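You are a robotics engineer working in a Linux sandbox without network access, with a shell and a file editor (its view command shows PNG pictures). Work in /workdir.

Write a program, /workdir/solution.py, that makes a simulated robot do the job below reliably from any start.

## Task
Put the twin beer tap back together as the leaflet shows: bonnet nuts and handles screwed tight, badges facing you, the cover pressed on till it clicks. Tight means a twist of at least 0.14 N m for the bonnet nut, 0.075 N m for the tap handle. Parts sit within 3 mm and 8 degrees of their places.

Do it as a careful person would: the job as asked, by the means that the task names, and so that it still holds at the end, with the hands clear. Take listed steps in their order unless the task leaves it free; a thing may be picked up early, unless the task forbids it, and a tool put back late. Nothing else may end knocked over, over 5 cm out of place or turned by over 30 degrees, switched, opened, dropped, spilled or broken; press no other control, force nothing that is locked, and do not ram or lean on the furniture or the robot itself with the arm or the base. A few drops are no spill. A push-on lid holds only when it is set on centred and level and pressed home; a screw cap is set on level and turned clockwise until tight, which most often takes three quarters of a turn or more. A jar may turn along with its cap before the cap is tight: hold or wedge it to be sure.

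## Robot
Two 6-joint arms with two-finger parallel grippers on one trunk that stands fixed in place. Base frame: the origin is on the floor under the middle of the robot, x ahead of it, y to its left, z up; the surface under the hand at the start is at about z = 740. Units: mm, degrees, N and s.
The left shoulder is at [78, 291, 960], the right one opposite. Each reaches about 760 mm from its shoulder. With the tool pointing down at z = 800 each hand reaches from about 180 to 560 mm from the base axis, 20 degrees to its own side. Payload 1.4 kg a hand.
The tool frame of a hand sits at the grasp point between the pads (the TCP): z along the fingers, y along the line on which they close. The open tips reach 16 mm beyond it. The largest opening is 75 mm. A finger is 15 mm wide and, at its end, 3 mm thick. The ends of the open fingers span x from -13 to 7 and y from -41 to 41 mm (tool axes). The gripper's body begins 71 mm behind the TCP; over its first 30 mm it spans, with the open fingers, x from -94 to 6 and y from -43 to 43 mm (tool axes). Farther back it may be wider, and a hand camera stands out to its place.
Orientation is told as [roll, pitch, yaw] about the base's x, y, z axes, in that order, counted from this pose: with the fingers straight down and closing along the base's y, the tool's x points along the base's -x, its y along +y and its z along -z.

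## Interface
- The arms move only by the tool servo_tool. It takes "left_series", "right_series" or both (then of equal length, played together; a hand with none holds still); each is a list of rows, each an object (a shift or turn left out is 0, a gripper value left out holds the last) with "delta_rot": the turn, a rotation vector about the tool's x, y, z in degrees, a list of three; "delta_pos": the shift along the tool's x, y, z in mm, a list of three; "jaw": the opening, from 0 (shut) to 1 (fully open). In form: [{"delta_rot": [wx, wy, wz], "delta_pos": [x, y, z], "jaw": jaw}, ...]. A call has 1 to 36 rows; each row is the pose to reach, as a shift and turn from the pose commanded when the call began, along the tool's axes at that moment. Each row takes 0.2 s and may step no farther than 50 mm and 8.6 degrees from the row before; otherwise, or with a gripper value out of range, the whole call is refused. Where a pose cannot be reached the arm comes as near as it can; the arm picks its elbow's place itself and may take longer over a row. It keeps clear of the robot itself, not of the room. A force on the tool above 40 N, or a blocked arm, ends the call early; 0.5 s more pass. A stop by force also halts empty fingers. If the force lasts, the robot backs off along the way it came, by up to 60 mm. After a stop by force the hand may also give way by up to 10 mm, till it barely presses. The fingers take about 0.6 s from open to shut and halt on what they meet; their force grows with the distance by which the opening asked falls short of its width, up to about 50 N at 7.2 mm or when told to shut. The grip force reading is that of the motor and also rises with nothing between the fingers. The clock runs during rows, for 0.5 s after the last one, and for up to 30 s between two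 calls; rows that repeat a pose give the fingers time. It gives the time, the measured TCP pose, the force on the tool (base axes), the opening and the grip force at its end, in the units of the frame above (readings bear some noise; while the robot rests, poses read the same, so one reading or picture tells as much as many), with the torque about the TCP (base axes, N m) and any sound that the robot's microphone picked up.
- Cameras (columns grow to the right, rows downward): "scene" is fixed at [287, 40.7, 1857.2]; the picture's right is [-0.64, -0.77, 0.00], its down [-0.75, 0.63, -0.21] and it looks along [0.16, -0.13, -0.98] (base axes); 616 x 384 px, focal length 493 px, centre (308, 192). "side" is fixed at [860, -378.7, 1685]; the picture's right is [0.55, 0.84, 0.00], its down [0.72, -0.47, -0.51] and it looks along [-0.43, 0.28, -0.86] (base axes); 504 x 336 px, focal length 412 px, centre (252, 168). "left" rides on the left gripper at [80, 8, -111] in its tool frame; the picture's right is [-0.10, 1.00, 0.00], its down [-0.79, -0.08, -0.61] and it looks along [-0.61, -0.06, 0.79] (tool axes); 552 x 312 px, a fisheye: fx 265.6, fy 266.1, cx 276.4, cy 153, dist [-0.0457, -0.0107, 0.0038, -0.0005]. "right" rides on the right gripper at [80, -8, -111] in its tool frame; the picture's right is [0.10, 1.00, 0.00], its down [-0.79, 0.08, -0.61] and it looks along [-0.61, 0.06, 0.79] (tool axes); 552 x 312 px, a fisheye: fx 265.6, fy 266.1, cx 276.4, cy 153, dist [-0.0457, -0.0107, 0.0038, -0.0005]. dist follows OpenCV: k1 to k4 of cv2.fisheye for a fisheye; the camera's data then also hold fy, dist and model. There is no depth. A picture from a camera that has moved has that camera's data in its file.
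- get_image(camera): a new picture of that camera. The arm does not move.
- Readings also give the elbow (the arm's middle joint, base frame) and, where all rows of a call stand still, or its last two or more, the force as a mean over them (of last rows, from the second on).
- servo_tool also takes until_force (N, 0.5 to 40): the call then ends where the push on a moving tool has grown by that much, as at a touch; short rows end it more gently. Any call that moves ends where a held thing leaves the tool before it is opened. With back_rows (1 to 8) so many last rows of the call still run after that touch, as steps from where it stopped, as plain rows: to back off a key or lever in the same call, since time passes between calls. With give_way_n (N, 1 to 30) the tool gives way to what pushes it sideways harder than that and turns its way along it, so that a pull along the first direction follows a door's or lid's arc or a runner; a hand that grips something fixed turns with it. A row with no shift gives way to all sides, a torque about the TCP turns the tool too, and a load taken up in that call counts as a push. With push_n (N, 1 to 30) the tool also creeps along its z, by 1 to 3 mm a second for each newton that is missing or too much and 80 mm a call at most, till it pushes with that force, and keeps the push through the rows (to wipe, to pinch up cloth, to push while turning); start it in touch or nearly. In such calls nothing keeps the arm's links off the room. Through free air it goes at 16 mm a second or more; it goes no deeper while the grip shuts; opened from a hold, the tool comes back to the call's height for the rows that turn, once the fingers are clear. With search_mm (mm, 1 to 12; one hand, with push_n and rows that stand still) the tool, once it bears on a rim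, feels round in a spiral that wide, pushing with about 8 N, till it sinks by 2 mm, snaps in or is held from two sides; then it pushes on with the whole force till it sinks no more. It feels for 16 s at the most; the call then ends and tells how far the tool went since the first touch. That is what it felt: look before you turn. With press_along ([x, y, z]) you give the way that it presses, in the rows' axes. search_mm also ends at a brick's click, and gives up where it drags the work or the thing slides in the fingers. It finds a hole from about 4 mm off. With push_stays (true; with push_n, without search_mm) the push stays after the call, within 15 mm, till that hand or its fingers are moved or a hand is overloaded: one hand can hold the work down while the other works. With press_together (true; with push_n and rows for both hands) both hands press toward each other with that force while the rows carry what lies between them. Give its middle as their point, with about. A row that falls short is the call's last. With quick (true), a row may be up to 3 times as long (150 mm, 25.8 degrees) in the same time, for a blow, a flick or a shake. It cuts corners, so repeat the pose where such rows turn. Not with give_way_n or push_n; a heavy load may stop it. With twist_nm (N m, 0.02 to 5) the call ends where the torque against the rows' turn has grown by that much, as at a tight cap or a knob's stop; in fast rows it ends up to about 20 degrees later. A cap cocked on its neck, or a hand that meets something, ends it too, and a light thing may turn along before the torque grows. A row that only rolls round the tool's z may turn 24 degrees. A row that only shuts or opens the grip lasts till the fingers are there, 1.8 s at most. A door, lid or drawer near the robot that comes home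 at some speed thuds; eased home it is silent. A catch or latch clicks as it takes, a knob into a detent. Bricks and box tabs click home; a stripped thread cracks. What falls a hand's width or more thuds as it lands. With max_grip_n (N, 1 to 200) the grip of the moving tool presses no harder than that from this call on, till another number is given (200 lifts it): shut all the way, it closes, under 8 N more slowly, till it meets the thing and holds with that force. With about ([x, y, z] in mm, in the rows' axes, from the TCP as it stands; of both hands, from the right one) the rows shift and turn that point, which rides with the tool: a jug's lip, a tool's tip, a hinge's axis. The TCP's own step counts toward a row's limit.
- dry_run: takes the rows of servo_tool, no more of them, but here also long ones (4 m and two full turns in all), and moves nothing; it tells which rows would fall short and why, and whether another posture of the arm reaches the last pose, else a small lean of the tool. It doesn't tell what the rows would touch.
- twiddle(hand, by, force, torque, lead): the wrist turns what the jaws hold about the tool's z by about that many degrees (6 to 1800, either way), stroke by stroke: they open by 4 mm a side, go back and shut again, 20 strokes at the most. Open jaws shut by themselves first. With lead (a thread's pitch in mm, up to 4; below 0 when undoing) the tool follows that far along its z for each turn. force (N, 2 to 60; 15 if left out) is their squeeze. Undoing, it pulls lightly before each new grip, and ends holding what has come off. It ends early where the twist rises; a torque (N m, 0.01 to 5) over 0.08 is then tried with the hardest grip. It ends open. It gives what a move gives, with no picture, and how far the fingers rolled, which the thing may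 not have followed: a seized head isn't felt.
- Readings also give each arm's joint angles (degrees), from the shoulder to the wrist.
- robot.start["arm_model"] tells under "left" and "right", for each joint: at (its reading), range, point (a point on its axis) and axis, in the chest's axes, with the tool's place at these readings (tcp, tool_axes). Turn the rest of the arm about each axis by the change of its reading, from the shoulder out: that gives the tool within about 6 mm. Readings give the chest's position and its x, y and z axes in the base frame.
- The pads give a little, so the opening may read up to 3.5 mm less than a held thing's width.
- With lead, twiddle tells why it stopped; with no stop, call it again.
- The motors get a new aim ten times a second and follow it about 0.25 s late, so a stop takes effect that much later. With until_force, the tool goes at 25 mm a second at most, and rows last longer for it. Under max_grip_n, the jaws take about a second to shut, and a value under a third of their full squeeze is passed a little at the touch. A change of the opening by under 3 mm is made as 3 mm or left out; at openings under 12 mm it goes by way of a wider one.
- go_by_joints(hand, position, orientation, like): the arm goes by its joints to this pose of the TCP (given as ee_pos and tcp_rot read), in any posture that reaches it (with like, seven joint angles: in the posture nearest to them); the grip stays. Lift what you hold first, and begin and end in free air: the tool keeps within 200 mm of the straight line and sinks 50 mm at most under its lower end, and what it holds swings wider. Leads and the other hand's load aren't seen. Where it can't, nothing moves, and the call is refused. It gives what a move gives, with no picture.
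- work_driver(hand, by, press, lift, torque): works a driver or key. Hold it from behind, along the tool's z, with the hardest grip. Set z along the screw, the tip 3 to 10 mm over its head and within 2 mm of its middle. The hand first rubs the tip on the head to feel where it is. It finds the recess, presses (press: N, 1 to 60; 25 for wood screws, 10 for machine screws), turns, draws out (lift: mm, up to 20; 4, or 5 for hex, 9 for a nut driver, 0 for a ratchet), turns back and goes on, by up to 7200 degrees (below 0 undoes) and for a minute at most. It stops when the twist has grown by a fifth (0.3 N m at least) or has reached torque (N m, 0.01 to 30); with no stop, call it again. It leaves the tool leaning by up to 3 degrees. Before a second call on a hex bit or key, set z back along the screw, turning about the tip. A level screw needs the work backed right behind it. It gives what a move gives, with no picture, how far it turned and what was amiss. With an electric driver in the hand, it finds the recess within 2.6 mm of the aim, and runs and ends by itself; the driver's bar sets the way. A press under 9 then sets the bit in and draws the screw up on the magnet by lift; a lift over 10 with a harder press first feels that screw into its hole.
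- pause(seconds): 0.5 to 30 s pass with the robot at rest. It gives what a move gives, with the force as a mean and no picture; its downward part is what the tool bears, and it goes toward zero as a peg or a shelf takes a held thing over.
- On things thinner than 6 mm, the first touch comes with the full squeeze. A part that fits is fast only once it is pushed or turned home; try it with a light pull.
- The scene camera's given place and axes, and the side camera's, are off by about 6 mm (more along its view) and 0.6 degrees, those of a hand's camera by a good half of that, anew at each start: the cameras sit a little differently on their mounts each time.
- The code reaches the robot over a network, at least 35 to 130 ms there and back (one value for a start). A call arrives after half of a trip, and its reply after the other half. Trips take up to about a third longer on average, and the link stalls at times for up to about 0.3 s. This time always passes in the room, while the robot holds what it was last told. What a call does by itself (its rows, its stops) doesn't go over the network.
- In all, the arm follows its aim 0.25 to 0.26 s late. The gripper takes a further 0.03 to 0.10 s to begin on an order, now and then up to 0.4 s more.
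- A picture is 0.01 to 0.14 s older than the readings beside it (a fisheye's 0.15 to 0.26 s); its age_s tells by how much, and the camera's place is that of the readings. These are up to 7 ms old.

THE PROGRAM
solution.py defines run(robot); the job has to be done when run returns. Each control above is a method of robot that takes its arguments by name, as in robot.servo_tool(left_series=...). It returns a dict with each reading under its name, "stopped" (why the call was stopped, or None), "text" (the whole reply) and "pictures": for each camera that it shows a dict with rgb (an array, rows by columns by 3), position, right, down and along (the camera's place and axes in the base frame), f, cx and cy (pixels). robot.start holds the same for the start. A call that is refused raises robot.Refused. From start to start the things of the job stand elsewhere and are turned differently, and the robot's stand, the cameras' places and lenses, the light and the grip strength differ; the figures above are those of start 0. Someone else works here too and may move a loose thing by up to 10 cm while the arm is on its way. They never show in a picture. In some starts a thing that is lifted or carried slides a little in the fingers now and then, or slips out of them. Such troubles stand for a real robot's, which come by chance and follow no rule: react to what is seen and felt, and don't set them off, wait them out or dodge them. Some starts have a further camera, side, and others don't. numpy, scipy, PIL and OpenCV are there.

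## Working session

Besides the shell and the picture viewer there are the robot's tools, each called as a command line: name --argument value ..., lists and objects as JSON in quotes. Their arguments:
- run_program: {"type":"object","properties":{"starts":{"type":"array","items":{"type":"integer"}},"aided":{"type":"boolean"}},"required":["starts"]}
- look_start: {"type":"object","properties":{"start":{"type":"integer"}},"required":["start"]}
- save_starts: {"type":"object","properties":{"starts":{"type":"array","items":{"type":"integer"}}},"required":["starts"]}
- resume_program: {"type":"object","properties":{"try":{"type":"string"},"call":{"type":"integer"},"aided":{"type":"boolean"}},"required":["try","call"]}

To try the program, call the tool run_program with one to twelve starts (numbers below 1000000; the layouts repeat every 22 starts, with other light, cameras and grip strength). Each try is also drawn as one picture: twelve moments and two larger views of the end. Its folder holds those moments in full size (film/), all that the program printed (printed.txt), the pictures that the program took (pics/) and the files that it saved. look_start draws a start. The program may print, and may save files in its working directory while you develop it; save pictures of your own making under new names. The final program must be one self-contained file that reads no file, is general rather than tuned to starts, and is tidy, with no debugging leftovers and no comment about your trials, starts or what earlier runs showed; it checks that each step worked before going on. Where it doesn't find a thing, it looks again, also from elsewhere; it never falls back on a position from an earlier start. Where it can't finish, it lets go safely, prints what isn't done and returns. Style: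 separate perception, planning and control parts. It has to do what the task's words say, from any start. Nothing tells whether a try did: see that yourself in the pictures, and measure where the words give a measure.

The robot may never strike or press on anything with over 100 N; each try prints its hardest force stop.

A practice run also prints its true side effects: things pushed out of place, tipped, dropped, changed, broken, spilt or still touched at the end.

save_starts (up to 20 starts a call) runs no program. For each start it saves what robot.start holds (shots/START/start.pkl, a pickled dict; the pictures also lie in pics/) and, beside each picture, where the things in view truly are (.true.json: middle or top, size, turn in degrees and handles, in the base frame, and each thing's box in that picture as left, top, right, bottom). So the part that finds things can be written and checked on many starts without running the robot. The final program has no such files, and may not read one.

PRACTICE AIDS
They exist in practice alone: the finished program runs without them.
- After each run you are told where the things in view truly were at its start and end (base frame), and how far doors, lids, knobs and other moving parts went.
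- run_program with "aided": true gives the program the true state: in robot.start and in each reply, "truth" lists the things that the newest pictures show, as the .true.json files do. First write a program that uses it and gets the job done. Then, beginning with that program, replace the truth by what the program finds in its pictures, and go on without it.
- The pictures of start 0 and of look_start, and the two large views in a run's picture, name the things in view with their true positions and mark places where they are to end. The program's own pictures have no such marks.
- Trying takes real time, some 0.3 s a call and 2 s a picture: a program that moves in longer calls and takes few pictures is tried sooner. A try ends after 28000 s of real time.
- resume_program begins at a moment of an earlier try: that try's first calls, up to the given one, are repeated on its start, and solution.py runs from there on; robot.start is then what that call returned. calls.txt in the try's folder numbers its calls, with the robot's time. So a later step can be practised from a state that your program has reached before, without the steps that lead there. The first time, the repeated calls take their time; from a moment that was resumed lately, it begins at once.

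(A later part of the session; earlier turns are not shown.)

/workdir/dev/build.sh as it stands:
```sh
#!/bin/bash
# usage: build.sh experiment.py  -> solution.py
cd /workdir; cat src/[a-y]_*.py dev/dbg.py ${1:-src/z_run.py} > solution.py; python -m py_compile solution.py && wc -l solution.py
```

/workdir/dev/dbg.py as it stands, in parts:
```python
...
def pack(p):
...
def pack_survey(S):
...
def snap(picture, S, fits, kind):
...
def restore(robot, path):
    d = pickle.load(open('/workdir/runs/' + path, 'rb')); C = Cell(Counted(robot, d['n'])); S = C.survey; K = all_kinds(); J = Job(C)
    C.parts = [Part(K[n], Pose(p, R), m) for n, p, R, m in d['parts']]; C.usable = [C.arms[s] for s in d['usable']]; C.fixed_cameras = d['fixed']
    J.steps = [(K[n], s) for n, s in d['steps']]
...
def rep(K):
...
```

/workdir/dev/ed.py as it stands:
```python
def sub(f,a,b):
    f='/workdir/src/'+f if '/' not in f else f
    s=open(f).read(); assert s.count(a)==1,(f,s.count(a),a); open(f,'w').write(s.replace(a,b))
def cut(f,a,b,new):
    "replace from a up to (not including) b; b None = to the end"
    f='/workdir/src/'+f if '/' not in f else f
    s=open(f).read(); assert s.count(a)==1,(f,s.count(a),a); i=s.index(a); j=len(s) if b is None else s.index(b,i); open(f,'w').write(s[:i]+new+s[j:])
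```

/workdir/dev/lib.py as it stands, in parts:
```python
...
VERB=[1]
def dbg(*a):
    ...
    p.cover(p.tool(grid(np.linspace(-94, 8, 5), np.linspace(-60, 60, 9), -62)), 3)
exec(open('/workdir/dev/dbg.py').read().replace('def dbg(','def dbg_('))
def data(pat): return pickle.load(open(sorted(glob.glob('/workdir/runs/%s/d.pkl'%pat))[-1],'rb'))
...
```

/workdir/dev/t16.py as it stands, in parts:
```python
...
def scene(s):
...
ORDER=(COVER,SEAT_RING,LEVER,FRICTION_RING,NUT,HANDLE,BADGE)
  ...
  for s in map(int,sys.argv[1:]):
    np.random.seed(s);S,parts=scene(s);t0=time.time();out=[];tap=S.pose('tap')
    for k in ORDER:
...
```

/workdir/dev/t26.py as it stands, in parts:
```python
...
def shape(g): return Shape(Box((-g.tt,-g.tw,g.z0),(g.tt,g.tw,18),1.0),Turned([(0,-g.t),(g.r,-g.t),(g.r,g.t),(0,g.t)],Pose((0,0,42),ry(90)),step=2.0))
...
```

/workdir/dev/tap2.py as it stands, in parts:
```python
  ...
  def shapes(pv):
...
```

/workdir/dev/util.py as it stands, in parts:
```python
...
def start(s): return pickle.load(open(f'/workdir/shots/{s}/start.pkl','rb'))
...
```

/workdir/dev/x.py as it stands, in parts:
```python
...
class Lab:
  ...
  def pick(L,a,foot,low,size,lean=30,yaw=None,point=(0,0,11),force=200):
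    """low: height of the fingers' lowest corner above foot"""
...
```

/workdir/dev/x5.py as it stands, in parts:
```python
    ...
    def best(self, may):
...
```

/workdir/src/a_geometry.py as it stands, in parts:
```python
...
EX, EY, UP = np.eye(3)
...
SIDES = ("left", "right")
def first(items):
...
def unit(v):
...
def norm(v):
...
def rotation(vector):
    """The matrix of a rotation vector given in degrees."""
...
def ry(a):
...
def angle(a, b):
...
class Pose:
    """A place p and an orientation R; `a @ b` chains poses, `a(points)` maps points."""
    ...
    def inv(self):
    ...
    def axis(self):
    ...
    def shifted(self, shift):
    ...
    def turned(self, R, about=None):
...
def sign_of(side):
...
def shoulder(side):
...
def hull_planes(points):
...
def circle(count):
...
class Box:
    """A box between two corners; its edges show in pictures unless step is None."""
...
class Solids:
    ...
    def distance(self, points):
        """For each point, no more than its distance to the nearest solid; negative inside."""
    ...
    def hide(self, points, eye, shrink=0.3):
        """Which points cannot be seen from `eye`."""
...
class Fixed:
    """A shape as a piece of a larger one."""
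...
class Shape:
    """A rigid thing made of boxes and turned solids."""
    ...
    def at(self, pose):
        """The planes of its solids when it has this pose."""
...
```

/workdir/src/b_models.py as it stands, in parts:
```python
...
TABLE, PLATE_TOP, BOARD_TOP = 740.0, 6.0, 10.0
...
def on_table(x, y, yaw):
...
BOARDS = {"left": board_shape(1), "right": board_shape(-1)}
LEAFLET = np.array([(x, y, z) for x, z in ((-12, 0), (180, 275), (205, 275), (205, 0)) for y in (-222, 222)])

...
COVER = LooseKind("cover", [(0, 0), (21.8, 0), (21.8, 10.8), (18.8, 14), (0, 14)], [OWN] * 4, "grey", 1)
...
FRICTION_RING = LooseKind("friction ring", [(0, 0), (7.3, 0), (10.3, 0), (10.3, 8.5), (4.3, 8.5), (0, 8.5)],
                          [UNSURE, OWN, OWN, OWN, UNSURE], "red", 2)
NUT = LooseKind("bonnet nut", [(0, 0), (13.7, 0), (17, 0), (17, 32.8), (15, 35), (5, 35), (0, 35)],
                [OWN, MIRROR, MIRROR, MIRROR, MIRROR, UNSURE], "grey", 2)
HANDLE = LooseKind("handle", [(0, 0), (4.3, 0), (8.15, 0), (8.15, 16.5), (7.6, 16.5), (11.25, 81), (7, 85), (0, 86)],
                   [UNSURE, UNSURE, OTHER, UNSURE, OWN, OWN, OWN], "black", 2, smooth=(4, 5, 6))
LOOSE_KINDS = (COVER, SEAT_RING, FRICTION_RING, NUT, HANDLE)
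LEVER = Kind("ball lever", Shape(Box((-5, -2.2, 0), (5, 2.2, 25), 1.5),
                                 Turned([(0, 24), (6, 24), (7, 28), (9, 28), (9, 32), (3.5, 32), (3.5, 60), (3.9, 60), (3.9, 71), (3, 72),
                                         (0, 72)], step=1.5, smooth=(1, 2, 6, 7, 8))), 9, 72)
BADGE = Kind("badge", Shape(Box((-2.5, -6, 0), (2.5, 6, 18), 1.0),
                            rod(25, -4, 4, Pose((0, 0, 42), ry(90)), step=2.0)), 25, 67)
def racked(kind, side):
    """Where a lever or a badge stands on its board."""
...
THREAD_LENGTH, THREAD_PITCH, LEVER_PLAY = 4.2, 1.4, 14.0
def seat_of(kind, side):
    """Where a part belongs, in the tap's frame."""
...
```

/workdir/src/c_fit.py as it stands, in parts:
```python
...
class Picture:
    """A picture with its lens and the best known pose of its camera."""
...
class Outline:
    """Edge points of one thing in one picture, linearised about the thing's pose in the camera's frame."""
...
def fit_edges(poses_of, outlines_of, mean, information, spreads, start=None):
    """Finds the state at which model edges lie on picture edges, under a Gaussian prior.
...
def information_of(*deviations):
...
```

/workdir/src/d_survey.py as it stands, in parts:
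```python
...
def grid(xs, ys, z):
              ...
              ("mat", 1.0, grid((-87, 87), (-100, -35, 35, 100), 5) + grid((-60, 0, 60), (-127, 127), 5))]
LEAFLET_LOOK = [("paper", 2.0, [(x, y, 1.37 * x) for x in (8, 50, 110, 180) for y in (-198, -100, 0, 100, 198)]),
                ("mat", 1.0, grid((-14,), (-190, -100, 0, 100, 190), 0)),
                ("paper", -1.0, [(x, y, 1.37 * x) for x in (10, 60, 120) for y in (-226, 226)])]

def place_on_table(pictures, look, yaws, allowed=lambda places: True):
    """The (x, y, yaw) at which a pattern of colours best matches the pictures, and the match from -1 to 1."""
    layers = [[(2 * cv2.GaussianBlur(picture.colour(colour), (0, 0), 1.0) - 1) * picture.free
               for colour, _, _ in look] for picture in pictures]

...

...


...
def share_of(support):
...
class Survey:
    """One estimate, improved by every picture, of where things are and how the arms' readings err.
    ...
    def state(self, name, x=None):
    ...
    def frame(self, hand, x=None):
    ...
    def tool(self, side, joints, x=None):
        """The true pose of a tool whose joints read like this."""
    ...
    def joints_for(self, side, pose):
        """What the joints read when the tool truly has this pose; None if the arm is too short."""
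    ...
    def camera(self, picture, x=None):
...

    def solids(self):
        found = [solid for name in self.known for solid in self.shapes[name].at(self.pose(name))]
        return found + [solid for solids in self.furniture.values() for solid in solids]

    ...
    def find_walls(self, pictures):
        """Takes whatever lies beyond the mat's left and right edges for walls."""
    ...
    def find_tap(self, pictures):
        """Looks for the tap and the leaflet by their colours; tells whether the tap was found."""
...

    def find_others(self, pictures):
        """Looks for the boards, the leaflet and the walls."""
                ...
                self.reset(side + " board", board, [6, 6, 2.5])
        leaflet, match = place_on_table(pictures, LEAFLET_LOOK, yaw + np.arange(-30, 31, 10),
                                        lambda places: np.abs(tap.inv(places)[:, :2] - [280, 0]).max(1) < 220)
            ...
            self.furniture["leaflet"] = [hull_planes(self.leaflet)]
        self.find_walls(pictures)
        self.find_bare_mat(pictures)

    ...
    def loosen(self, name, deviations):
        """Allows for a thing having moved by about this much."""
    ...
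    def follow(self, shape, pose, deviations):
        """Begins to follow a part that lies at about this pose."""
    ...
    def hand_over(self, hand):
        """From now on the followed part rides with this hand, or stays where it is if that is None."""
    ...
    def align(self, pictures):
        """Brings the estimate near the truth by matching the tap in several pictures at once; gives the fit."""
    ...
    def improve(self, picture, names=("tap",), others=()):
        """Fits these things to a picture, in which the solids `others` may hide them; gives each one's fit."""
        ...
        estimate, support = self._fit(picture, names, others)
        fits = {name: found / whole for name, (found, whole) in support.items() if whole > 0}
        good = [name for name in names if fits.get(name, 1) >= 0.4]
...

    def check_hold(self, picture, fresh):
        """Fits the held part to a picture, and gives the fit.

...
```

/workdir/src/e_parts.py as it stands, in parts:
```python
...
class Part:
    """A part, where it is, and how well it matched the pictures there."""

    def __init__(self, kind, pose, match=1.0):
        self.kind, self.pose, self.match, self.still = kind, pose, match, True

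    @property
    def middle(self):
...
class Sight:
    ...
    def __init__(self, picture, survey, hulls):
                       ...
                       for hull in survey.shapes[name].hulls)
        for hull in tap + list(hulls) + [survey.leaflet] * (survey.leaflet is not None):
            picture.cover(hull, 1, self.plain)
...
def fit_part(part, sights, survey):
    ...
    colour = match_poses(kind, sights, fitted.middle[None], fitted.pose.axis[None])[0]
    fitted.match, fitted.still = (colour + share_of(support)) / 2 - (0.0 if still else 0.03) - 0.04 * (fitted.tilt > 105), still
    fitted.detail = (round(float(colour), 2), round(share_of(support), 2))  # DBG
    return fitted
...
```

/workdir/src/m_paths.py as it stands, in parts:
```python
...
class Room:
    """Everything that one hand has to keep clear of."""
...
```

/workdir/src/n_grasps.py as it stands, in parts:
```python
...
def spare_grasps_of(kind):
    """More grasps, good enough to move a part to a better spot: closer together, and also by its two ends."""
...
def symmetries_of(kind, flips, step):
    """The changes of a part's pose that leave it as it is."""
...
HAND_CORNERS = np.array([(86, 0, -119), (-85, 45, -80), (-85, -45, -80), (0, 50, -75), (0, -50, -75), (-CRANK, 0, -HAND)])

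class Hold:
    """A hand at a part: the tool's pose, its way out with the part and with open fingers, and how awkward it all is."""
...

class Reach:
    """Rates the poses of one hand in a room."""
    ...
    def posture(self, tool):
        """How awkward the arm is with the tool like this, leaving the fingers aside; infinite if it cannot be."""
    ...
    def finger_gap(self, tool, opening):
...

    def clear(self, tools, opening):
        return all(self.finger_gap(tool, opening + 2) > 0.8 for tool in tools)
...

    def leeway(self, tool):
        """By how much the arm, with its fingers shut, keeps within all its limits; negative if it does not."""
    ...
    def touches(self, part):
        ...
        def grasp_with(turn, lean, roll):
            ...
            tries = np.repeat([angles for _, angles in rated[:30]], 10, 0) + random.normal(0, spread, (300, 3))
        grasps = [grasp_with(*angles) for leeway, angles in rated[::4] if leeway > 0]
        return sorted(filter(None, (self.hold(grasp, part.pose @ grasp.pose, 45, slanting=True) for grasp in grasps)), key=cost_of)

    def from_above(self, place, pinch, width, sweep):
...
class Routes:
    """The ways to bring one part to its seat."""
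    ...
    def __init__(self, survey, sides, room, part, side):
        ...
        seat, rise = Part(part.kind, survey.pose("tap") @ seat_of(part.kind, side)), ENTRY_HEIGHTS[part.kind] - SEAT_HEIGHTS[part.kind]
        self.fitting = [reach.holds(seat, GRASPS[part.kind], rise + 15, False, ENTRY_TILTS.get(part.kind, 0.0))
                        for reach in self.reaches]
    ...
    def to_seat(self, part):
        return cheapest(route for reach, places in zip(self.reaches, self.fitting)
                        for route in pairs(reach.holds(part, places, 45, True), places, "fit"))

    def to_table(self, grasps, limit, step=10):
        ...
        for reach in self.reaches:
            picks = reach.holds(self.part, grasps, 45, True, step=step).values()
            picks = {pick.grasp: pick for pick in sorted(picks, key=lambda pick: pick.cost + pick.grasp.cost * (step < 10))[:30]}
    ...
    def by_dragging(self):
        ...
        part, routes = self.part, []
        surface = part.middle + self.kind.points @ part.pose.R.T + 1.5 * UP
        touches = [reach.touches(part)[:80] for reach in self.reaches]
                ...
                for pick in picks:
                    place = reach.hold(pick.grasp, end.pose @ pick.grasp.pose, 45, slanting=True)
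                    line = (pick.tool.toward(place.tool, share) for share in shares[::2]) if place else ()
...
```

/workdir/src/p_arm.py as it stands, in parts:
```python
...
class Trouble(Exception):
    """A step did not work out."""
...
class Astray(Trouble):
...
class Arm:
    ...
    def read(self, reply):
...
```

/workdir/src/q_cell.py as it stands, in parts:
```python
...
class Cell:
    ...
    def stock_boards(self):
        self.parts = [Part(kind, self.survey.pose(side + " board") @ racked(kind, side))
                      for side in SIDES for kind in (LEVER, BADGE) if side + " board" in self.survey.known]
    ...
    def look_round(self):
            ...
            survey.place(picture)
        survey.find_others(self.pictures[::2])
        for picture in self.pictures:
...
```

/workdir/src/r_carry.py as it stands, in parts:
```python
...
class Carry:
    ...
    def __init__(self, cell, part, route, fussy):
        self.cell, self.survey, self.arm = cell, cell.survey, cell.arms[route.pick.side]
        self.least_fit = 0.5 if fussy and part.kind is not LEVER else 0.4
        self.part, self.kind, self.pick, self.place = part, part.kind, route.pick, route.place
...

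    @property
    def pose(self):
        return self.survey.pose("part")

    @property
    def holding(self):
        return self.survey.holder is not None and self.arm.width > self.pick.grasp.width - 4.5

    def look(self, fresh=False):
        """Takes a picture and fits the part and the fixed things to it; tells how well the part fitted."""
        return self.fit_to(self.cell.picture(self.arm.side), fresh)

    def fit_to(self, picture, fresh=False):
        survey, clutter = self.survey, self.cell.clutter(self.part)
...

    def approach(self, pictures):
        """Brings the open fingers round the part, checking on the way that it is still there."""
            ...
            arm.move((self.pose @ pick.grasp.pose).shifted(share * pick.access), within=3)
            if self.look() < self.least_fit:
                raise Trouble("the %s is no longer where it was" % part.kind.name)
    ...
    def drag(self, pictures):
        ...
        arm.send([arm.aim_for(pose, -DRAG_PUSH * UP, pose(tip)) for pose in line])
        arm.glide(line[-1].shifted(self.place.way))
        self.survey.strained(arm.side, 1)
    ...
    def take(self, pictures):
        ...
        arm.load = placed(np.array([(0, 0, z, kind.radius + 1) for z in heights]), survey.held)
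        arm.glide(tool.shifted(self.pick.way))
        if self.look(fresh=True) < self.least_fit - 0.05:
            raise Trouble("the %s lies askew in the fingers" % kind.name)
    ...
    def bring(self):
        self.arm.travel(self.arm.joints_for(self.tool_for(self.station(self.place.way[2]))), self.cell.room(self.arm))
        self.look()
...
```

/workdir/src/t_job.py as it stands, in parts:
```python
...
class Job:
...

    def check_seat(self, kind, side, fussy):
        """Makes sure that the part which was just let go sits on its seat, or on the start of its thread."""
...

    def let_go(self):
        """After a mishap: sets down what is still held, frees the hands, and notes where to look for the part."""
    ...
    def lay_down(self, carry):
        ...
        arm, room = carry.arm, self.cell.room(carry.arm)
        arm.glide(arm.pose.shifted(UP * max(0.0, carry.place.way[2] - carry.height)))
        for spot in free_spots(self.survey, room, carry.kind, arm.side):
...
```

View /workdir/v/a.png

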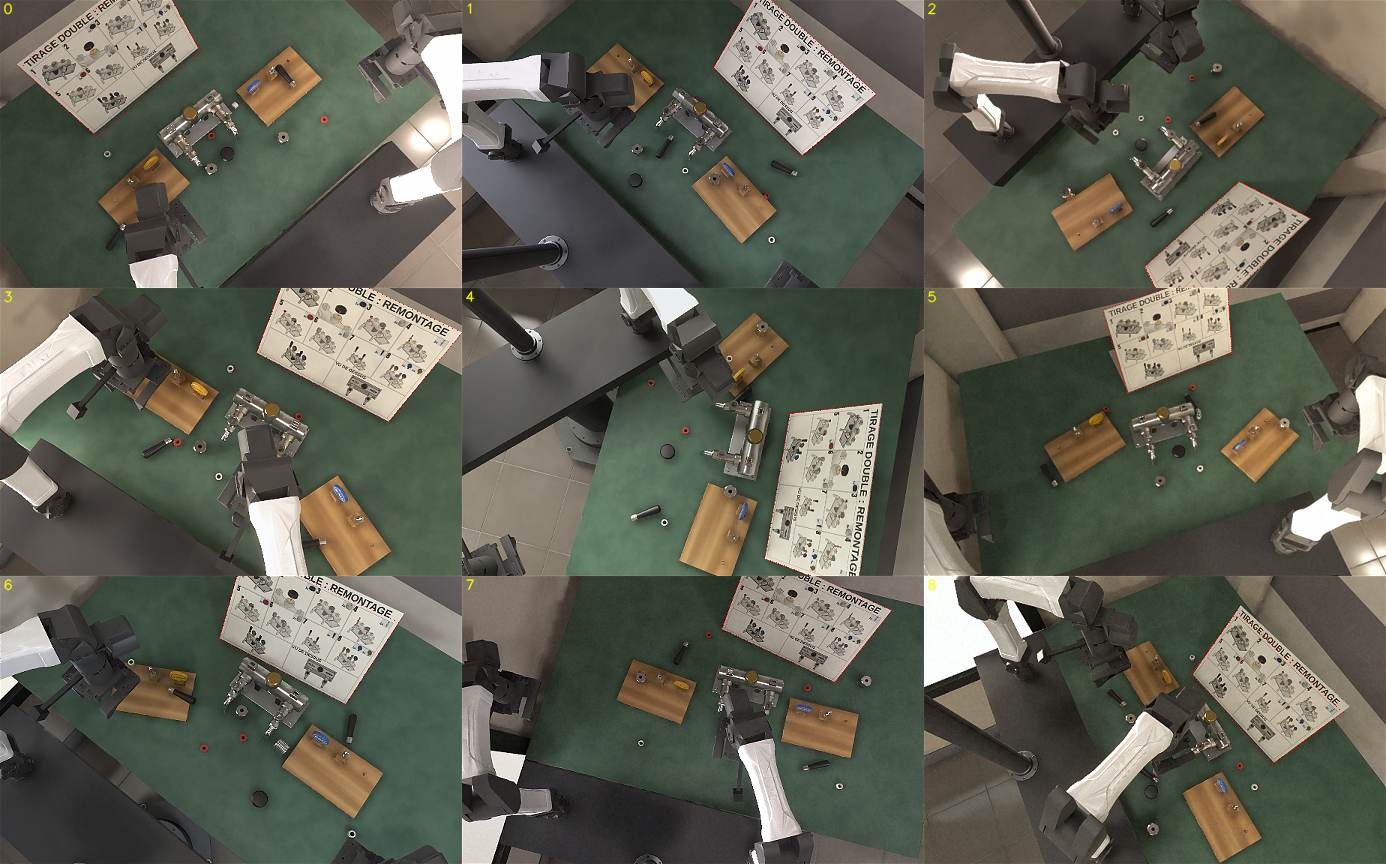

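```bash
cd /workdir && cat > /tmp/e3.py <<'EOF'
from ed import *
# A. leaflet
sub('b_models.py', '''LEAFLET = np.array([(x, y, z) for x, z in ((-12, 0), (180, 275), (205, 275), (205, 0)) for y in (-222, 222)])''',
'''LEAFLET_FACE = Fixed(Shape(Box((0, -212, -2), (305, 212, 0), 5, top_only=True)), Pose(R=ry(-60)))
LEAFLET = np.array([(x, y, z) for x, z in ((-4, 0), (150, 270), (190, 270), (190, 0)) for y in (-218, 218)])''')
cut('d_survey.py', 'LEAFLET_LOOK =', '\n\ndef place_on_table', '''LEAFLET_LOOK = [("paper", 2.0, [(x, y, 1.73 * x) for x in (6, 40, 90, 140) for y in (-198, -100, 0, 100, 198)]),
                ("mat", 1.0, grid((-14,), (-190, -100, 0, 100, 190), 0)),
                ("paper", -1.0, [(x, y, 1.73 * x) for x in (10, 50, 100) for y in (-226, 226)])]
''')
cut('d_survey.py', '''        leaflet, match = place_on_table(''', '''        self.find_walls(pictures)''', '''        self.find_leaflet([picture for picture in pictures if picture.name not in SIDES])
''')
sub('d_survey.py', '''    def find_others(self''', '''    def find_leaflet(self, pictures):
        """Looks for the leaflet behind the tap; if it does not show, room is left for one."""
        tap, yaw = self.pose("tap"), self.state("tap")[2]
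        place, match = place_on_table(pictures, LEAFLET_LOOK, yaw + np.arange(-30, 31, 10),
                                      lambda places: np.abs(tap.inv(places)[:, :2] - [200, 0]).max(1) < 180)
        edges = LEAFLET_FACE.edges(np.array([-500.0, 0, 500]))
        fitted, _, support = fit_edges(
            lambda x: [picture.camera.inv @ on_table(*x) for picture in pictures],
            lambda _, poses: [Outline(picture, *edges, seen) for picture, seen in zip(pictures, poses)],
            place, information_of([10, 10, 3]), (4, 3, 2, 1.5, 1))
        dbg("leaflet", place, match, fitted, share_of(support))  # DBG
        self.leaflet = (on_table(*fitted) if match > 0.3 else tap @ Pose(120 * EX))(LEAFLET)
        self.furniture["leaflet"] = [hull_planes(self.leaflet)]

    def find_others(self''')
sub('q_cell.py', 'survey.find_others(self.pictures[::2])', 'survey.find_others([picture for k, picture in enumerate(self.pictures) if k % 2 or picture.name not in SIDES])')
sub('e_parts.py', ' + [survey.leaflet] * (survey.leaflet is not None):', ' + [survey.leaflet]:')
# B. hidden part
sub('d_survey.py', 'for name, (found, whole) in support.items() if whole > 0}', 'for name, (found, whole) in support.items() if whole > 5}')
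cut('r_carry.py', '    def look(self', '    def approach(', '''    def look(self, fresh=False, unseen=0.0):
        """Takes a picture and fits the part and the fixed things to it; gives the part's fit, or `unseen`."""
        survey, picture, clutter = self.survey, self.cell.picture(self.arm.side), self.cell.clutter(self.part)
        if not survey.holder:
            fits = survey.improve(picture, survey.known + ["part"], clutter)
        elif self.holding:
            fits = {"part": survey.check_hold(picture, fresh), **survey.improve(picture, survey.known, clutter)}
        else:
            raise Trouble("the %s slipped out of the fingers" % self.kind.name)
        snap(picture, self.survey, fits, self.kind)  # DBG
        rep(self)  # DBG
        return fits.get("part", unseen)

''')
sub('r_carry.py', 'if self.look() < self.least_fit:', 'if self.look(unseen=1.0) < self.least_fit:')
sub('r_carry.py', '0.5 if fussy and part.kind is not LEVER else 0.4', '0.46 if fussy and part.kind is not LEVER else 0.4')
# C. propped
sub('e_parts.py', '''    def solids(self):
        return self.kind.shape.at(self.pose)
''', '''    @property
    def surface(self):
        return self.middle + self.kind.points @ self.pose.R.T

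    def propped(self, solids):
        """Whether it rests on something on both sides of its middle."""
        gaps = np.minimum(self.surface[:, 2] - TABLE, solids.distance(self.surface))
        offsets = (self.surface[gaps < max(gaps.min(), 0) + 2] - self.middle) @ unit(self.pose.axis * [1, 1, 0])
        return offsets.min() < 0 < offsets.max()

    def solids(self):
        return self.kind.shape.at(self.pose)
''')
sub('e_parts.py', '''    fitted.match, fitted.still = (colour + share_of(support)) / 2 - (0.0 if still else 0.03) - 0.04 * (fitted.tilt > 105), still
''', '''    oddness = (0.0 if still else 0.03 if fitted.propped(blockers) else 0.09) + 0.04 * (fitted.tilt > 105)
    fitted.match, fitted.still = (colour + share_of(support)) / 2 - oddness, still
''')
sub('e_parts.py', '''    def __init__(self, kind, pose, match=1.0):
        self.kind, self.pose, self.match, self.still = kind, pose, match, True
''', '''    def __init__(self, kind, pose, match=1.0, guided=False):
        self.kind, self.pose, self.match, self.guided, self.still = kind, pose, match, guided, True
''')
sub('e_parts.py', '"""A part, where it is, and how well it matched the pictures there."""', '"""A part, where it is, and how well it matched the pictures there. A guided one can only be lifted straight up."""')
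sub('q_cell.py', '@ racked(kind, side))', '@ racked(kind, side), guided=True)')
# D. ways out
cut('n_grasps.py', 'class Hold:', 'class Reach:', '''def line_through(legs):
    """Some offsets along a way, closer together at its start."""
    shares = (0, 0.15, 0.35, 0.6, 1) if len(legs) == 1 else (0.5, 1)
    return [start + share * (end - start) for start, end in zip([0 * UP] + legs, legs) for share in shares]


class WaysOut:
    """The ways, each a list of offsets, on which a part can leave its place: straight up, or sideways first."""

    SHIFTS = np.concatenate([circle(12) * length for length in (20, 45, 80)])

    def __init__(self, part, room, rise, lying):
        self.part, self.room, self.rise, self.lying, self.known = part, room, rise, lying, {}

    def gap(self, offset):
        return self.room.solids.distance(self.part.surface + offset).min()

    def free(self, key, legs):
        if key not in self.known:
            need = min(self.gap(3 * UP), 2.0) - 0.5
            self.known[key] = self.gap(legs[-1]) > 8 and all(self.gap(offset) > need for offset in line_through(legs) if offset[2] > 3)
        return self.known[key]

    def toward(self, back):
        """The free ways with their costs, first those that lead nearest to this direction."""
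        if not self.lying or self.free("up", [self.rise * UP]):
            yield [self.rise * UP], 0.0
        for k in np.argsort(np.linalg.norm(self.SHIFTS, axis=1) / 40 - 3 * unit(self.SHIFTS) @ back) if self.lying else ():
            shift = self.SHIFTS[k]
            legs = [4 * UP, shift + (4 + 0.15 * norm(shift)) * UP, shift + self.rise * UP]
            if self.free(k, legs):
                yield legs, 0.5 + norm(shift) / 100


class Hold:
    """A hand at a part: the tool's pose, its way in with open fingers, its way out with the part, and how awkward it all is."""

    def __init__(self, side, grasp, tool, access, opening, legs, cost):
        self.side, self.grasp, self.tool, self.access, self.opening = side, grasp, tool, access, opening
        self.legs, self.rise, self.cost = legs, legs[-1][2], cost


''')
cut('n_grasps.py', '    def clear(self', '    def leeway(', '''    def along(self, tool, legs, opening):
        """How awkward the arm gets when the tool goes by these offsets; infinite if something is in the way."""
        line = [tool.shifted(offset) for offset in line_through(legs)]
        if any(self.finger_gap(pose, opening + 2) < 0.8 for pose in line):
            return np.inf
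        return max(self.posture(line[-1]), self.posture(line[-2]))

    def blind(self, grasp, tool, offset):
        """Whether something stands between the hand's camera, this far from the grasp, and the foot of the part."""
        eye, foot = tool((80, 8 * sign_of(self.side), -111)) + offset, (tool @ grasp.pose.inv).p
        return self.room.solids.hide([foot + 45 * unit(eye - foot)], eye, shrink=-9.0)[0]

    def way_in(self, grasp, tool, length, slanting):
        """The offset from which open fingers come to a grasp without brushing the part, their opening, and the cost."""
        ways = [UP] + [unit(lift * UP - tool.axis) for lift in (0.4, 0.0) if slanting and tool.axis[2] < -0.2]
        for extra, way in zip((0.0, 0.5, 0.8), ways):
            sidelong = way @ tool.R[:, 1] if grasp.width else 0.0
            access = length * unit(way - sidelong * tool.R[:, 1] - abs(sidelong) * tool.axis)
            for opening, price in ((grasp.width + 14, 0.0), (grasp.width + 6, 1.0)) if grasp.width else ((0, 0.0),):
                cost = self.along(tool, [access], opening)
                if cost < np.inf:
                    return access, opening, cost, extra + price + 2 * self.blind(grasp, tool, 0.35 * access)
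        return None

    def hold(self, grasp, tool, ways, tilt=0.0):
        """The best Hold with this grasp, with room to tilt the part by so much; None if there is none."""
        cost = self.posture(tool)
        if tilt:
            cost = max(cost, self.posture(tool.shifted(10 * UP).turned(rotation(-1.3 * tilt * tool.R[:, 1]))))
        way_in = cost < np.inf and self.way_in(grasp, tool, ways.rise, ways.lying)
        if not way_in:
            return None
        access, opening, cost_in, extra = way_in
        for legs, price in itertools.islice(ways.toward(-tool.axis), 5) if grasp.width else [([access], 0.0)]:
            cost_out = cost_in if norm(legs[0] - access) < 2 else self.along(tool, legs, grasp.width)
            if cost_out < np.inf:
                return Hold(self.side, grasp, tool, access, opening, legs, max(cost, cost_in, cost_out) + extra + price)
        return None

    def holds(self, part, grasps, rise, lying, tilt=0.0, step=10):
        """For each of the grasps that works on this part, lying or to be placed, the best Hold."""
        frames, found = [part.pose @ symmetry for symmetry in symmetries_of(part.kind, lying, step)], {}
        places, turns = np.array([frame.p for frame in frames]), np.array([frame.R for frame in frames])
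        ways = WaysOut(part, self.room, rise, lying and not part.guided)
        for grasp in grasps:
            corners = places[:, None] + grasp.pose(HAND_CORNERS) @ turns.transpose(0, 2, 1)
            wrist = np.linalg.norm(corners[:, -1] - shoulder(self.side), axis=1)
            likely = np.flatnonzero((corners[..., 2].min(1) > TABLE + 22) & (wrist < 605))
            rated = sorted((self.posture(frames[k] @ grasp.pose), k) for k in likely)
            options = (self.hold(grasp, frames[k] @ grasp.pose, ways, tilt) for cost, k in rated if cost < np.inf)
            options = list(itertools.islice(filter(None, options), 4))
            if options:
                found[grasp] = min(options, key=cost_of)
        return found

''')
sub('n_grasps.py', '''        grasps = [grasp_with(*angles) for leeway, angles in rated[::4] if leeway > 0]
        return sorted(filter(None, (self.hold(grasp, part.pose @ grasp.pose, 45, slanting=True) for grasp in grasps)), key=cost_of)
''', '''        grasps, ways = [grasp_with(*angles) for leeway, angles in rated[::4] if leeway > 0], WaysOut(part, self.room, 45, True)
        return sorted(filter(None, (self.hold(grasp, part.pose @ grasp.pose, ways) for grasp in grasps)), key=cost_of)
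''')
sub('n_grasps.py', 'reach.hold(pick.grasp, end.pose @ pick.grasp.pose, 45, slanting=True)', 'reach.hold(pick.grasp, end.pose @ pick.grasp.pose, WaysOut(end, self.room, 45, True))')
sub('n_grasps.py', 'surface = part.middle + self.kind.points @ part.pose.R.T + 1.5 * UP', 'surface = part.surface + 1.5 * UP')
sub('n_grasps.py', '''        self.fitting = [''', '''        self.lift = max(45, rise + 15) if part.guided else 45
        self.fitting = [''')
sub('n_grasps.py', 'reach.holds(part, places, 45, True)', 'reach.holds(part, places, self.lift, True)')
sub('n_grasps.py', 'reach.holds(self.part, grasps, 45, True, step=step)', 'reach.holds(self.part, grasps, self.lift, True, step=step)')
sub('r_carry.py', 'arm.glide(line[-1].shifted(self.place.way))', 'arm.glide(line[-1].shifted(self.place.access))')
sub('r_carry.py', '''        arm.glide(tool.shifted(self.pick.way))
''', '''        for offset in self.pick.legs:
            arm.glide(tool.shifted(offset))
''')
sub('r_carry.py', 'self.station(self.place.way[2])', 'self.station(self.place.rise)')
sub('t_job.py', 'carry.place.way[2]', 'carry.place.rise')
# E. check_seat
sub('d_survey.py', '''    def check_hold(self''', '''    def refind(self, guesses, pictures, others):
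        """Follows the part anew from that (pose, deviations) guess which comes to fit the pictures best; gives the fit."""
        before, outcomes = (self.x, self.covariance), []
        for rank, (pose, deviations) in enumerate(guesses):
            self.x, self.covariance = (values.copy() for values in before)
            self.follow(self.shapes["part"], pose, deviations)
            fits = [self.improve(picture, ["part"], others).get("part") for picture in pictures]
            fit = np.mean([fit for fit in fits if fit is not None] or [0.0])
            outcomes.append((fit - 0.03 * rank, self.x, self.covariance, self.part_pose))
        dbg("refind", [round(float(o[0]), 2) for o in outcomes])  # DBG
        fit, self.x, self.covariance, self.part_pose = max(outcomes, key=first)
        return fit

    def check_hold(self''')
cut('t_job.py', '    def check_seat(', '    def let_go(', '''    def askew_on_seat(self, fussy):
        kind, carry = self.carry.kind, self.carry
        most_tilt = 15 if kind is LEVER else 4.5 if kind is BADGE and fussy else 9
        return carry.height > self.TOO_HIGH[kind] or angle(carry.pose.axis, UP) > most_tilt

    def check_seat(self, kind, side, fussy):
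        """Makes sure that the part which was just let go sits on its seat, or on the start of its thread."""
        cell, survey, carry = self.cell, self.survey, self.carry
        if kind in (FRICTION_RING, NUT, HANDLE):
            survey.loosen(side + " lever", [3, 0.5])
        fit = carry.look()
        if fit < 0.55 or kind is BADGE or self.askew_on_seat(fussy):
            cell.parts.append(Part(kind, carry.pose))
            pictures = cell.close_views(cell.parts[-1])
            cell.parts.pop()
            proper = carry.station(THREAD_LENGTH if kind in (NUT, HANDLE) else 0.0)
            fit = survey.refind([(proper, [0.6, 0.6, 1.5, 3, 3, 3]), (carry.pose, [2, 2, 3, 6, 6, 6])], pictures, cell.clutter())
            snap(pictures[-1], survey, {"part": fit}, kind), rep(carry)  # DBG
        if fit < 0.42:
            raise Astray("the %s is not on its place" % kind.name)
        if self.askew_on_seat(fussy):
            self.askew = Part(kind, carry.pose, guided=True)
            cell.parts.append(self.askew)
            raise Astray("the %s sits askew" % kind.name)

''')
sub('/workdir/dev/dbg.py', "C.parts = [Part(K[n], Pose(p, R), m) for", "C.parts = [Part(K[n], Pose(p, R), m, K[n] not in LOOSE_KINDS) for")
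EOF
dev/py /tmp/e3.py && cat > /tmp/t4.py <<'EOF'
from lib import *
VERB[0]=0
for s in range(20):
  for k in (1,2):
    d=start(s);P=[Picture(n,d['pictures'][n]) for n in d['pictures'] if n not in SIDES][:k];S=Survey()
    for p in P:S.place(p)
    S.find_tap(P[:1])
    for p in P:S.align([p]);S.improve(p)
    out=[];dbg=lambda *a:out.append(a);S.find_leaflet(P);dbg=lambda *a:0
    a=out[0];print(s if k==1 else '',round(a[2],2),a[3].round(),round(a[4],2),end='\n' if k==2 else ' |')
EOF
dev/py /tmp/t4.py; dev/py t25.py 1 4 5 10 18 2>&1 | cut -c1-500
```

```text
Traceback (most recent call last):
  File "/workdir/dev/t25.py", line 13, in <module>
    r=Routes(S,SIDES,room,p,side).best(n==0);o.append(say(r))
  File "/workdir/src/n_grasps.py", line 255, in best
    direct = self.to_seat(self.part)
  File "/workdir/src/n_grasps.py", line 265, in to_seat
    return cheapest(route for reach, places in zip(self.reaches, self.fitting)
  File "/workdir/src/n_grasps.py", line 231, in cheapest
    return min(routes, key=cost_of, default=Route())
  File "/workdir/src/n_grasps.py", line 266, in <genexpr>
    for route in pairs(reach.holds(part, places, self.lift, True), places, "fit"))
                       ~~~~~~~~~~~^^^^^^^^^^^^^^^^^^^^^^^^^^^^^^^
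  File "/workdir/src/n_grasps.py", line 170, in holds
    options = list(itertools.islice(filter(None, options), 4))
  File "/workdir/src/n_grasps.py", line 169, in <genexpr>
    options = (self.hold(grasp, frames[k] @ grasp.pose, ways, tilt) for cost, k in rated if cost < np.inf)
               ~~~~~~~~~^^^^^^^^^^^^^^^^^^^^^^^^^^^^^^^^^^^^^^^^^^^
  File "/workdir/src/n_grasps.py", line 153, in hold
    for legs, price in itertools.islice(ways.toward(-tool.axis), 5) if grasp.width else [([access], 0.0)]:
                       ^^^^^^^^^^^^^^^^^^^^^^^^^^^^^^^^^^^^^^^^^^^^^^^^^^^^^^^^^^^^^^^^^^^^^^^^^^^^^^^^^^
  File "/workdir/src/n_grasps.py", line 84, in toward
    if not self.lying or self.free("up", [self.rise * UP]):
                         ~~~~~~~~~^^^^^^^^^^^^^^^^^^^^^^^^
  File "/workdir/src/n_grasps.py", line 78, in free
    need = min(self.gap(3 * UP), 2.0) - 0.5
               ~~~~~~~~^^^^^^^^
  File "/workdir/src/n_grasps.py", line 74, in gap
    return self.room.solids.distance(self.part.surface + offset).min()
                                     ^^^^^^^^^^^^^^^^^
  File "/workdir/src/e_parts.py", line 26, in surface
    return self.middle + self.kind.points @ self.pose.R.T
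                         ^^^^^^^^^^^^^^^^
AttributeError: 'Kind' object has no attribute 'points'Traceback (most recent call last):
  File "/tmp/t4.py", line 10, in <module>
    a=out[0];print(s if k==1 else '',round(a[2],2),a[3].round(),round(a[4],2),end='\n' if k==2 else ' |')
      ~~~^^^
IndexError: list index out of range
```

```bash
cd /workdir && sed -i 's/out=\[\];dbg=lambda \*a:out.append(a);S.find_leaflet(P);dbg=lambda \*a:0/out=[];import lib;lib.dbg=lambda *a:out.append(a);S.find_leaflet(P)/' /tmp/t4.py && dev/py /tmp/t4.py; cat dev/t16.py | head -30; sed -i 's/    np.random.seed(s);S,parts=scene(s);/    np.random.seed(s);S,parts=scene(s);[setattr(p,"guided",p.kind in (LEVER,BADGE)) for p in parts];/' dev/t25.py;  dev/py t25.py 1 4 5 10 18 2>&1 | cut -c1-500
```

```text
0 0.88 [766. -19.   2.] 0.84 | 0.78 [752. -19.   2.] 0.66
1 0.95 [ 689. -129.   -6.] 0.85 | 0.96 [ 682. -130.   -6.] 0.71
2 0.86 [ 701. -105.   -7.] 0.86 | 0.74 [ 701. -103.   -7.] 0.84
3 0.91 [706. -82.   2.] 0.84 | 0.85 [706. -81.   2.] 0.83
4 0.92 [634. 402.  47.] 0.87 | 0.92 [633. 403.  47.] 0.83
5 0.85 [ 722. -245.    6.] 0.86 | 0.84 [ 716. -244.    6.] 0.77
6 0.84 [706. -42.   7.] 0.84 | 0.83 [704. -44.   7.] 0.81
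7 0.9 [ 703. -230.  -13.] 0.84 | 0.94 [ 704. -230.  -13.] 0.76
8 0.96 [ 643. -113.   11.] 0.86 | 0.94 [ 641. -113.   10.] 0.8
9 1.0 [698. -55.   1.] 0.83 | 0.8 [698. -55.   1.] 0.8
10 0.98 [770. -15.   6.] 0.85 | 0.91 [763. -19.   7.] 0.71
11 0.89 [ 655. -149.    7.] 0.86 | 0.94 [ 658. -151.    7.] 0.8
12 0.93 [ 766. -224.    2.] 0.85 | 0.85 [ 763. -223.    2.] 0.79
13 0.98 [751. -89. -10.] 0.83 | 0.51 [752. -89. -10.] 0.82
14 0.9 [ 655. -197.   20.] 0.86 | 0.94 [ 654. -194.   20.] 0.82
15 0.87 [736.  89.  -8.] 0.86 | 0.9 [735.  90.  -8.] 0.81
16 0.94 [706.  42.  -4.] 0.86 | 0.81 [705.  48.  -5.] 0.78
17 0.88 [695.   9.   5.] 0.85 | 0.96 [695.   6.   5.] 0.75
18 0.88 [ 623. -257.   -6.] 0.85 | 0.91 [ 623. -252.   -7.] 0.76
19 0.93 [ 755. -205.    6.] 0.85 | 0.52 [ 744. -204.    5.] 0.6
from lib import *
# direct-plan feasibility on all saved starts from truth
VERB[0]=0
import pickle
def scene(s):
    S=Survey();S.covariance*=0;T=truth(s)
    f='/workdir/dev/taps2.pkl';taps=pickle.load(open(f,'rb')) if os.path.exists(f) else {}
    if s not in taps:
        S2=Survey();d=start(s);pics=[Picture(n,d['pictures'][n]) for n in d['pictures'] if n not in SIDES]
        S2.find_tap(pics)
        for p in pics:S2.align([p]);S2.improve(p)
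        S2.find_others(pics);taps=pickle.load(open(f,'rb')) if os.path.exists(f) else {};taps[s]=(S2.state('tap'),S2.furniture);pickle.dump(taps,open(f,'wb'))
    S.reset('tap',taps[s][0],[0]*3);S.furniture=taps[s][1];S.bare=np.array(grid(np.arange(270., 560, 15), np.arange(-560., 560, 15), TABLE));tap=S.pose('tap')
    for t in T:
        if t['name']=='parts board':S.reset(('left' if tap.inv(t['centre'])[1]>0 else 'right')+' board',[*t['centre'][:2],wrap(t['yaw']+90)],[0]*3)
    parts=[]
    for t in T:
        k=NAMES.get(t['name'])
        if k:
            ax=rz(t['yaw']+180)@ry(t['tilt']%180)@UP;R=frames_along(ax[None])[0];parts.append(Part(k,Pose(np.array(t['centre'])-ax*k.height/2+[0,0,.3],R)))
    parts+=[Part(k,S.pose(sd+' board')@racked(k,sd)) for sd in SIDES for k in(LEVER,BADGE) if sd+' board' in S.known]
    return S,parts

ORDER=(COVER,SEAT_RING,LEVER,FRICTION_RING,NUT,HANDLE,BADGE)
if __name__=='__main__':
  for s in map(int,sys.argv[1:]):
    np.random.seed(s);S,parts=scene(s);t0=time.time();out=[];tap=S.pose('tap')
    for k in ORDER:
        for side in SIDES[:1 if k is COVER else 2]:
            mine=[p for p in parts if p.kind is k]
1 10s fr(4s) D4.5l45/45[40, 166] t0 > 1.0l20/20 |
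4 7s fr(1s) R1.8l20/20[-371, -146] t0 > 0.5l0/0 | ha(3s) NO |
5 10s ha(6s) R3.1r10/10[-252, 103] t90 > 0.7l10/80 |
10 10s se(6s) R6.6r30/30[-320, -35] t90 > 2.2r20/70 |
18 16s fr(4s) R3.7l20/10[-257, 151] t90 > 1.9l30/60 | fr(4s) D3.4r43/43[42, -101] t0 > 3.6r10/10 | ha(3s) R3.3r28/30[-242, 151] t90 > 0.7l10/80 |
```

```bash
cd /workdir && rm -f dev/taps2.pkl; cat > /tmp/t5.py <<'EOF'
from t16 import *
S,parts=scene(4);tap=S.pose('tap');print(S.known)
for k in ORDER[:5]:
    for side in SIDES[:1 if k is COVER else 2]: S.shapes['tap']=Shape(*S.shapes['tap'].pieces,Fixed(k.shape,seat_of(k,side)))
p=max([p for p in parts if p.kind is HANDLE],key=lambda p:tap.inv(p.middle)[1])
print(tap.inv(p.pose.p),tap.inv(p.pose((0,0,86))))
room=Room(S.solids()+[x for q in parts if q.kind is BADGE for x in q.solids()]);W=WaysOut(p,room,45,True)
print([round(float(W.gap(h*UP)),1) for h in (0,3,10,20,30,45)])
print([(np.round(l[1] if len(l)>1 else l[0]).tolist()) for l,c in W.toward(-EX)])
r=Reach(S,'left',room);print(len(r.holds(p,spare_grasps_of(HANDLE),45,True,step=5)));p.guided=True;H=r.holds(p,spare_grasps_of(HANDLE),45,True,step=5);print(len(H),[(round(h.cost,1),tap.inv(h.tool.p).round().tolist(),(tap.R.T@h.tool.axis).round(1).tolist()) for h in H.values()][:5])
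EOF
dev/py /tmp/t5.py
```

```text
['tap', 'left board']
[-43.77  77.67   9.8 ] [-73.5  158.31  12.8 ]
[-4.6, -5.0, 0.5, 2.0, 3.0, -6.3]
[[-69.0, -40.0, 16.0], [0.0, 80.0, 16.0]]
0
0 []
```

```bash
cd /workdir && cat > /tmp/e4.py <<'EOF'
from ed import *
cut('n_grasps.py', '    def free(self, key, legs):', 'class Hold:', '''    def free(self, legs):
        key = np.round(legs[-1]).tobytes()
        if key not in self.known:
            need = min(self.gap(3 * UP), 2.0) - 0.5
            self.known[key] = self.gap(legs[-1]) > 5 and all(self.gap(offset) > need for offset in line_through(legs) if offset[2] > 3)
        return self.known[key]

    def toward(self, back, access):
        """Some ways with their costs, the best first. The last resort is the way by which the fingers came."""
        if not self.lying or self.free([self.rise * UP]):
            yield [self.rise * UP], 0.0
        if self.lying:
            if self.free([access]):
                yield [access], 0.5
            shifts = self.SHIFTS[np.argsort(np.linalg.norm(self.SHIFTS, axis=1) / 40 - 3 * unit(self.SHIFTS) @ back)]
            ways = ([lift * UP, shift + (lift + 0.1 * norm(shift)) * UP, shift + self.rise * UP] for shift in shifts for lift in (4, 12))
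            yield from ((legs, 1.0) for legs in itertools.islice(filter(self.free, ways), 5))
            yield [access], 6.0


''')
sub('n_grasps.py', 'key = np.round(legs[-1]).tobytes()', 'key = np.round(legs).tobytes()')
sub('n_grasps.py', 'in itertools.islice(ways.toward(-tool.axis), 5) if', 'in ways.toward(-tool.axis, access) if')
EOF
dev/py /tmp/e4.py; (dev/py t25.py 0 1 2 3 4 5 6 7 8 9 > /tmp/a.txt 2>&1 & dev/py t25.py 10 11 12 13 14 15 16 17 18 19 > /tmp/b.txt 2>&1; wait); cat /tmp/a.txt /tmp/b.txt | cut -c1-330
```

```text
0 10s se(4s) R5.2r14/10[-293, 55] t90 > 2.2l20/70 | fr(2s) R3.0l45/45[-293, 70] t0 > 1.0r30/30 |
1 10s fr(4s) D4.9l43/43[38, 131] t0 > 1.8l30/30 |
2 9s ha(3s) R1.8r25/20[-244, 10] t90 > 0.7r20/70 |
3 9s fr(3s) D2.3r52/52[71, -100] t0 > 1.7r30/30 |
4 8s fr(1s) R1.8l20/20[-368, -147] t0 > 0.5l0/0 | ha(4s) R6.5l31/31[-368, -147] t90 > 0.7r10/90 |
5 10s ha(6s) R3.1r10/10[-253, 100] t90 > 0.7l10/80 |
6 9s bo(4s) R4.1r50/40[-329, 45] t0 > 0.9r20/20 | ha(3s) R3.6r33/30[-329, 45] t90 > 0.6r10/80 |
7 9s fr(2s) D6.0l54/54[74, 265] t0 > 4.9l40/40 | ha(3s) R3.2l20/0[-315, 156] t90 > 0.7r20/70 |
8 6s 
9 5s 
10 10s se(6s) R6.6r30/30[-319, -36] t90 > 2.2r20/70 |
11 6s 
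12 12s se(5s) R4.4r50/40[-251, 93] t0 > 0.6r10/10 | ha(3s) R1.6r25/22[-296, 153] t90 > 0.7r10/80 |
13 7s ha(3s) R2.1l27/40[-312, 151] t90 > 0.7r20/70 |
14 9s bo(4s) R3.3l50/40[-113, 520] t0 > 1.0l30/30 |
15 6s ha(2s) R8.8l33/30[-281, -28] t90 > 0.6l10/80 |
16 9s se(1s) R3.9r40/40[-256, 66] t0 > 0.6r10/10 | ha(4s) R1.7r23/20[-241, 51] t90 > 0.7r20/70 |
17 8s ha(3s) R2.0l28/31[-279, 19] t90 > 0.7r10/80 |
18 16s fr(4s) R3.7l20/10[-258, 151] t90 > 1.9l30/60 | fr(4s) D4.2r27/27[41, -135] t0 > 1.0r10/10 | ha(3s) R3.6r28/30[-243, 151] t90 > 0.7l10/80 |
19 14s se(9s) R4.3l40/50[-316, 73] t0 > 0.8r20/20 |
```

```bash
cd /workdir; grep CHECKPOINT runs/052_start10/log.txt | cut -c1-70 | sed -n '1p;4p;12p'; grep CHECKPOINT runs/052_start{1,5,6,18}/log.txt | grep " 13 "| cut -c1-90; cat dev/x5.py | head -30; cat > dev/x6.py <<'EOF'


def run(robot):
    s = int(open('/workdir/dev/x6.txt').read())
    J = restore(robot, '052_start%d/cp_13.pkl' % s); C = J.cell; S = C.survey; tap = S.pose('tap')
    spots = {(LEVER, 'left'): (-190, 120, 0), (LEVER, 'right'): (-60, -10, 0), (BADGE, 'left'): (-200, 10, 25), (BADGE, 'right'): (-190, -110, -25)}
    for (kind, side), (x, y, tilt) in spots.items():
        part = min((p for p in C.parts if p.kind is kind), key=lambda p: -tap.inv(p.middle)[1] * sign_of(side))
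        route = Routes(S, SIDES, Room(S.solids() + C.clutter(part)), part, side).best(False)
        K = Carry(C, part, route, False); K.take([])
        goal = tap @ Pose((x, y, 125 if x > -100 else 70), ry(tilt))
        try: K.arm.travel(K.arm.joints_for(K.tool_for(goal)), C.room(K.arm))
        except Trouble as e: print(kind.name, e)
        K.arm.grip(75); K.arm.load = np.zeros((0, 4)); S.hand_over(None); C.park(K.arm)
    fixed = [C.picture(c) for c in C.fixed_cameras]
    for p in fixed: S.improve(p, S.known)
    truth = C.robot.truth; out = []
    for t in truth:
        if 'badge' in t['name'] or 'lever' in t['name']:
            print(t)
            pics = C.close_views(Part(COVER, Pose(np.array(t['centre']) - 7 * UP)))
            out.append((t, [pack(p) for p in pics]))
    pickle.dump(dict(survey=pack_survey(S), fixed=[pack(p) for p in fixed], truth=truth, parts=out), open('d.pkl', 'wb'))
EOF
echo 10 > dev/x6.txt; dev/build.sh dev/x6.py
```

```text
CHECKPOINT 13 call 40 real 52 cpu 15 rss 413
CHECKPOINT 10 call 211 real 273 cpu 54 rss 413
CHECKPOINT 2 call 1227 real 1651 cpu 305 rss 476
runs/052_start1/log.txt:CHECKPOINT 13 call 44 real 58 cpu 16 rss 436
runs/052_start5/log.txt:CHECKPOINT 13 call 40 real 56 cpu 15 rss 419
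runs/052_start6/log.txt:CHECKPOINT 13 call 38 real 49 cpu 14 rss 405
runs/052_start18/log.txt:CHECKPOINT 13 call 42 real 53 cpu 15 rss 431


def run(robot):
    robot = Counted(robot); cell = Cell(robot); job = Job(cell); S = cell.survey
    cell.look_round(); checkpoint(job, 13)
    dbg('Bare', len(S.bare), S.bare.min(0), S.bare.max(0))
    tap = S.pose('tap')
    rings = [t for t in robot.start['truth'] if t['name'] == 'friction ring']
    dbg('Rings', [(t['centre'], t['tilt']) for t in rings])
    real = Routes.best
    def best(self, may):
        r = real(self, may)
        if r.purpose == 'fit' and r.cost < 99: raise Hopeless('fit %.1f' % r.cost)
        return r
    Routes.best = best
    for side in SIDES:
        for n in range(4):
            try:
                job.move_part(FRICTION_RING, side, n == 0)
                dbg('Moved', cell.parts[-1].middle, true_of(cell, FRICTION_RING, cell.parts[-1].middle))
            except Trouble as t:
                dbg('TROUBLE', t); job.let_go()
                if isinstance(t, Hopeless): break
2741 solution.py
```

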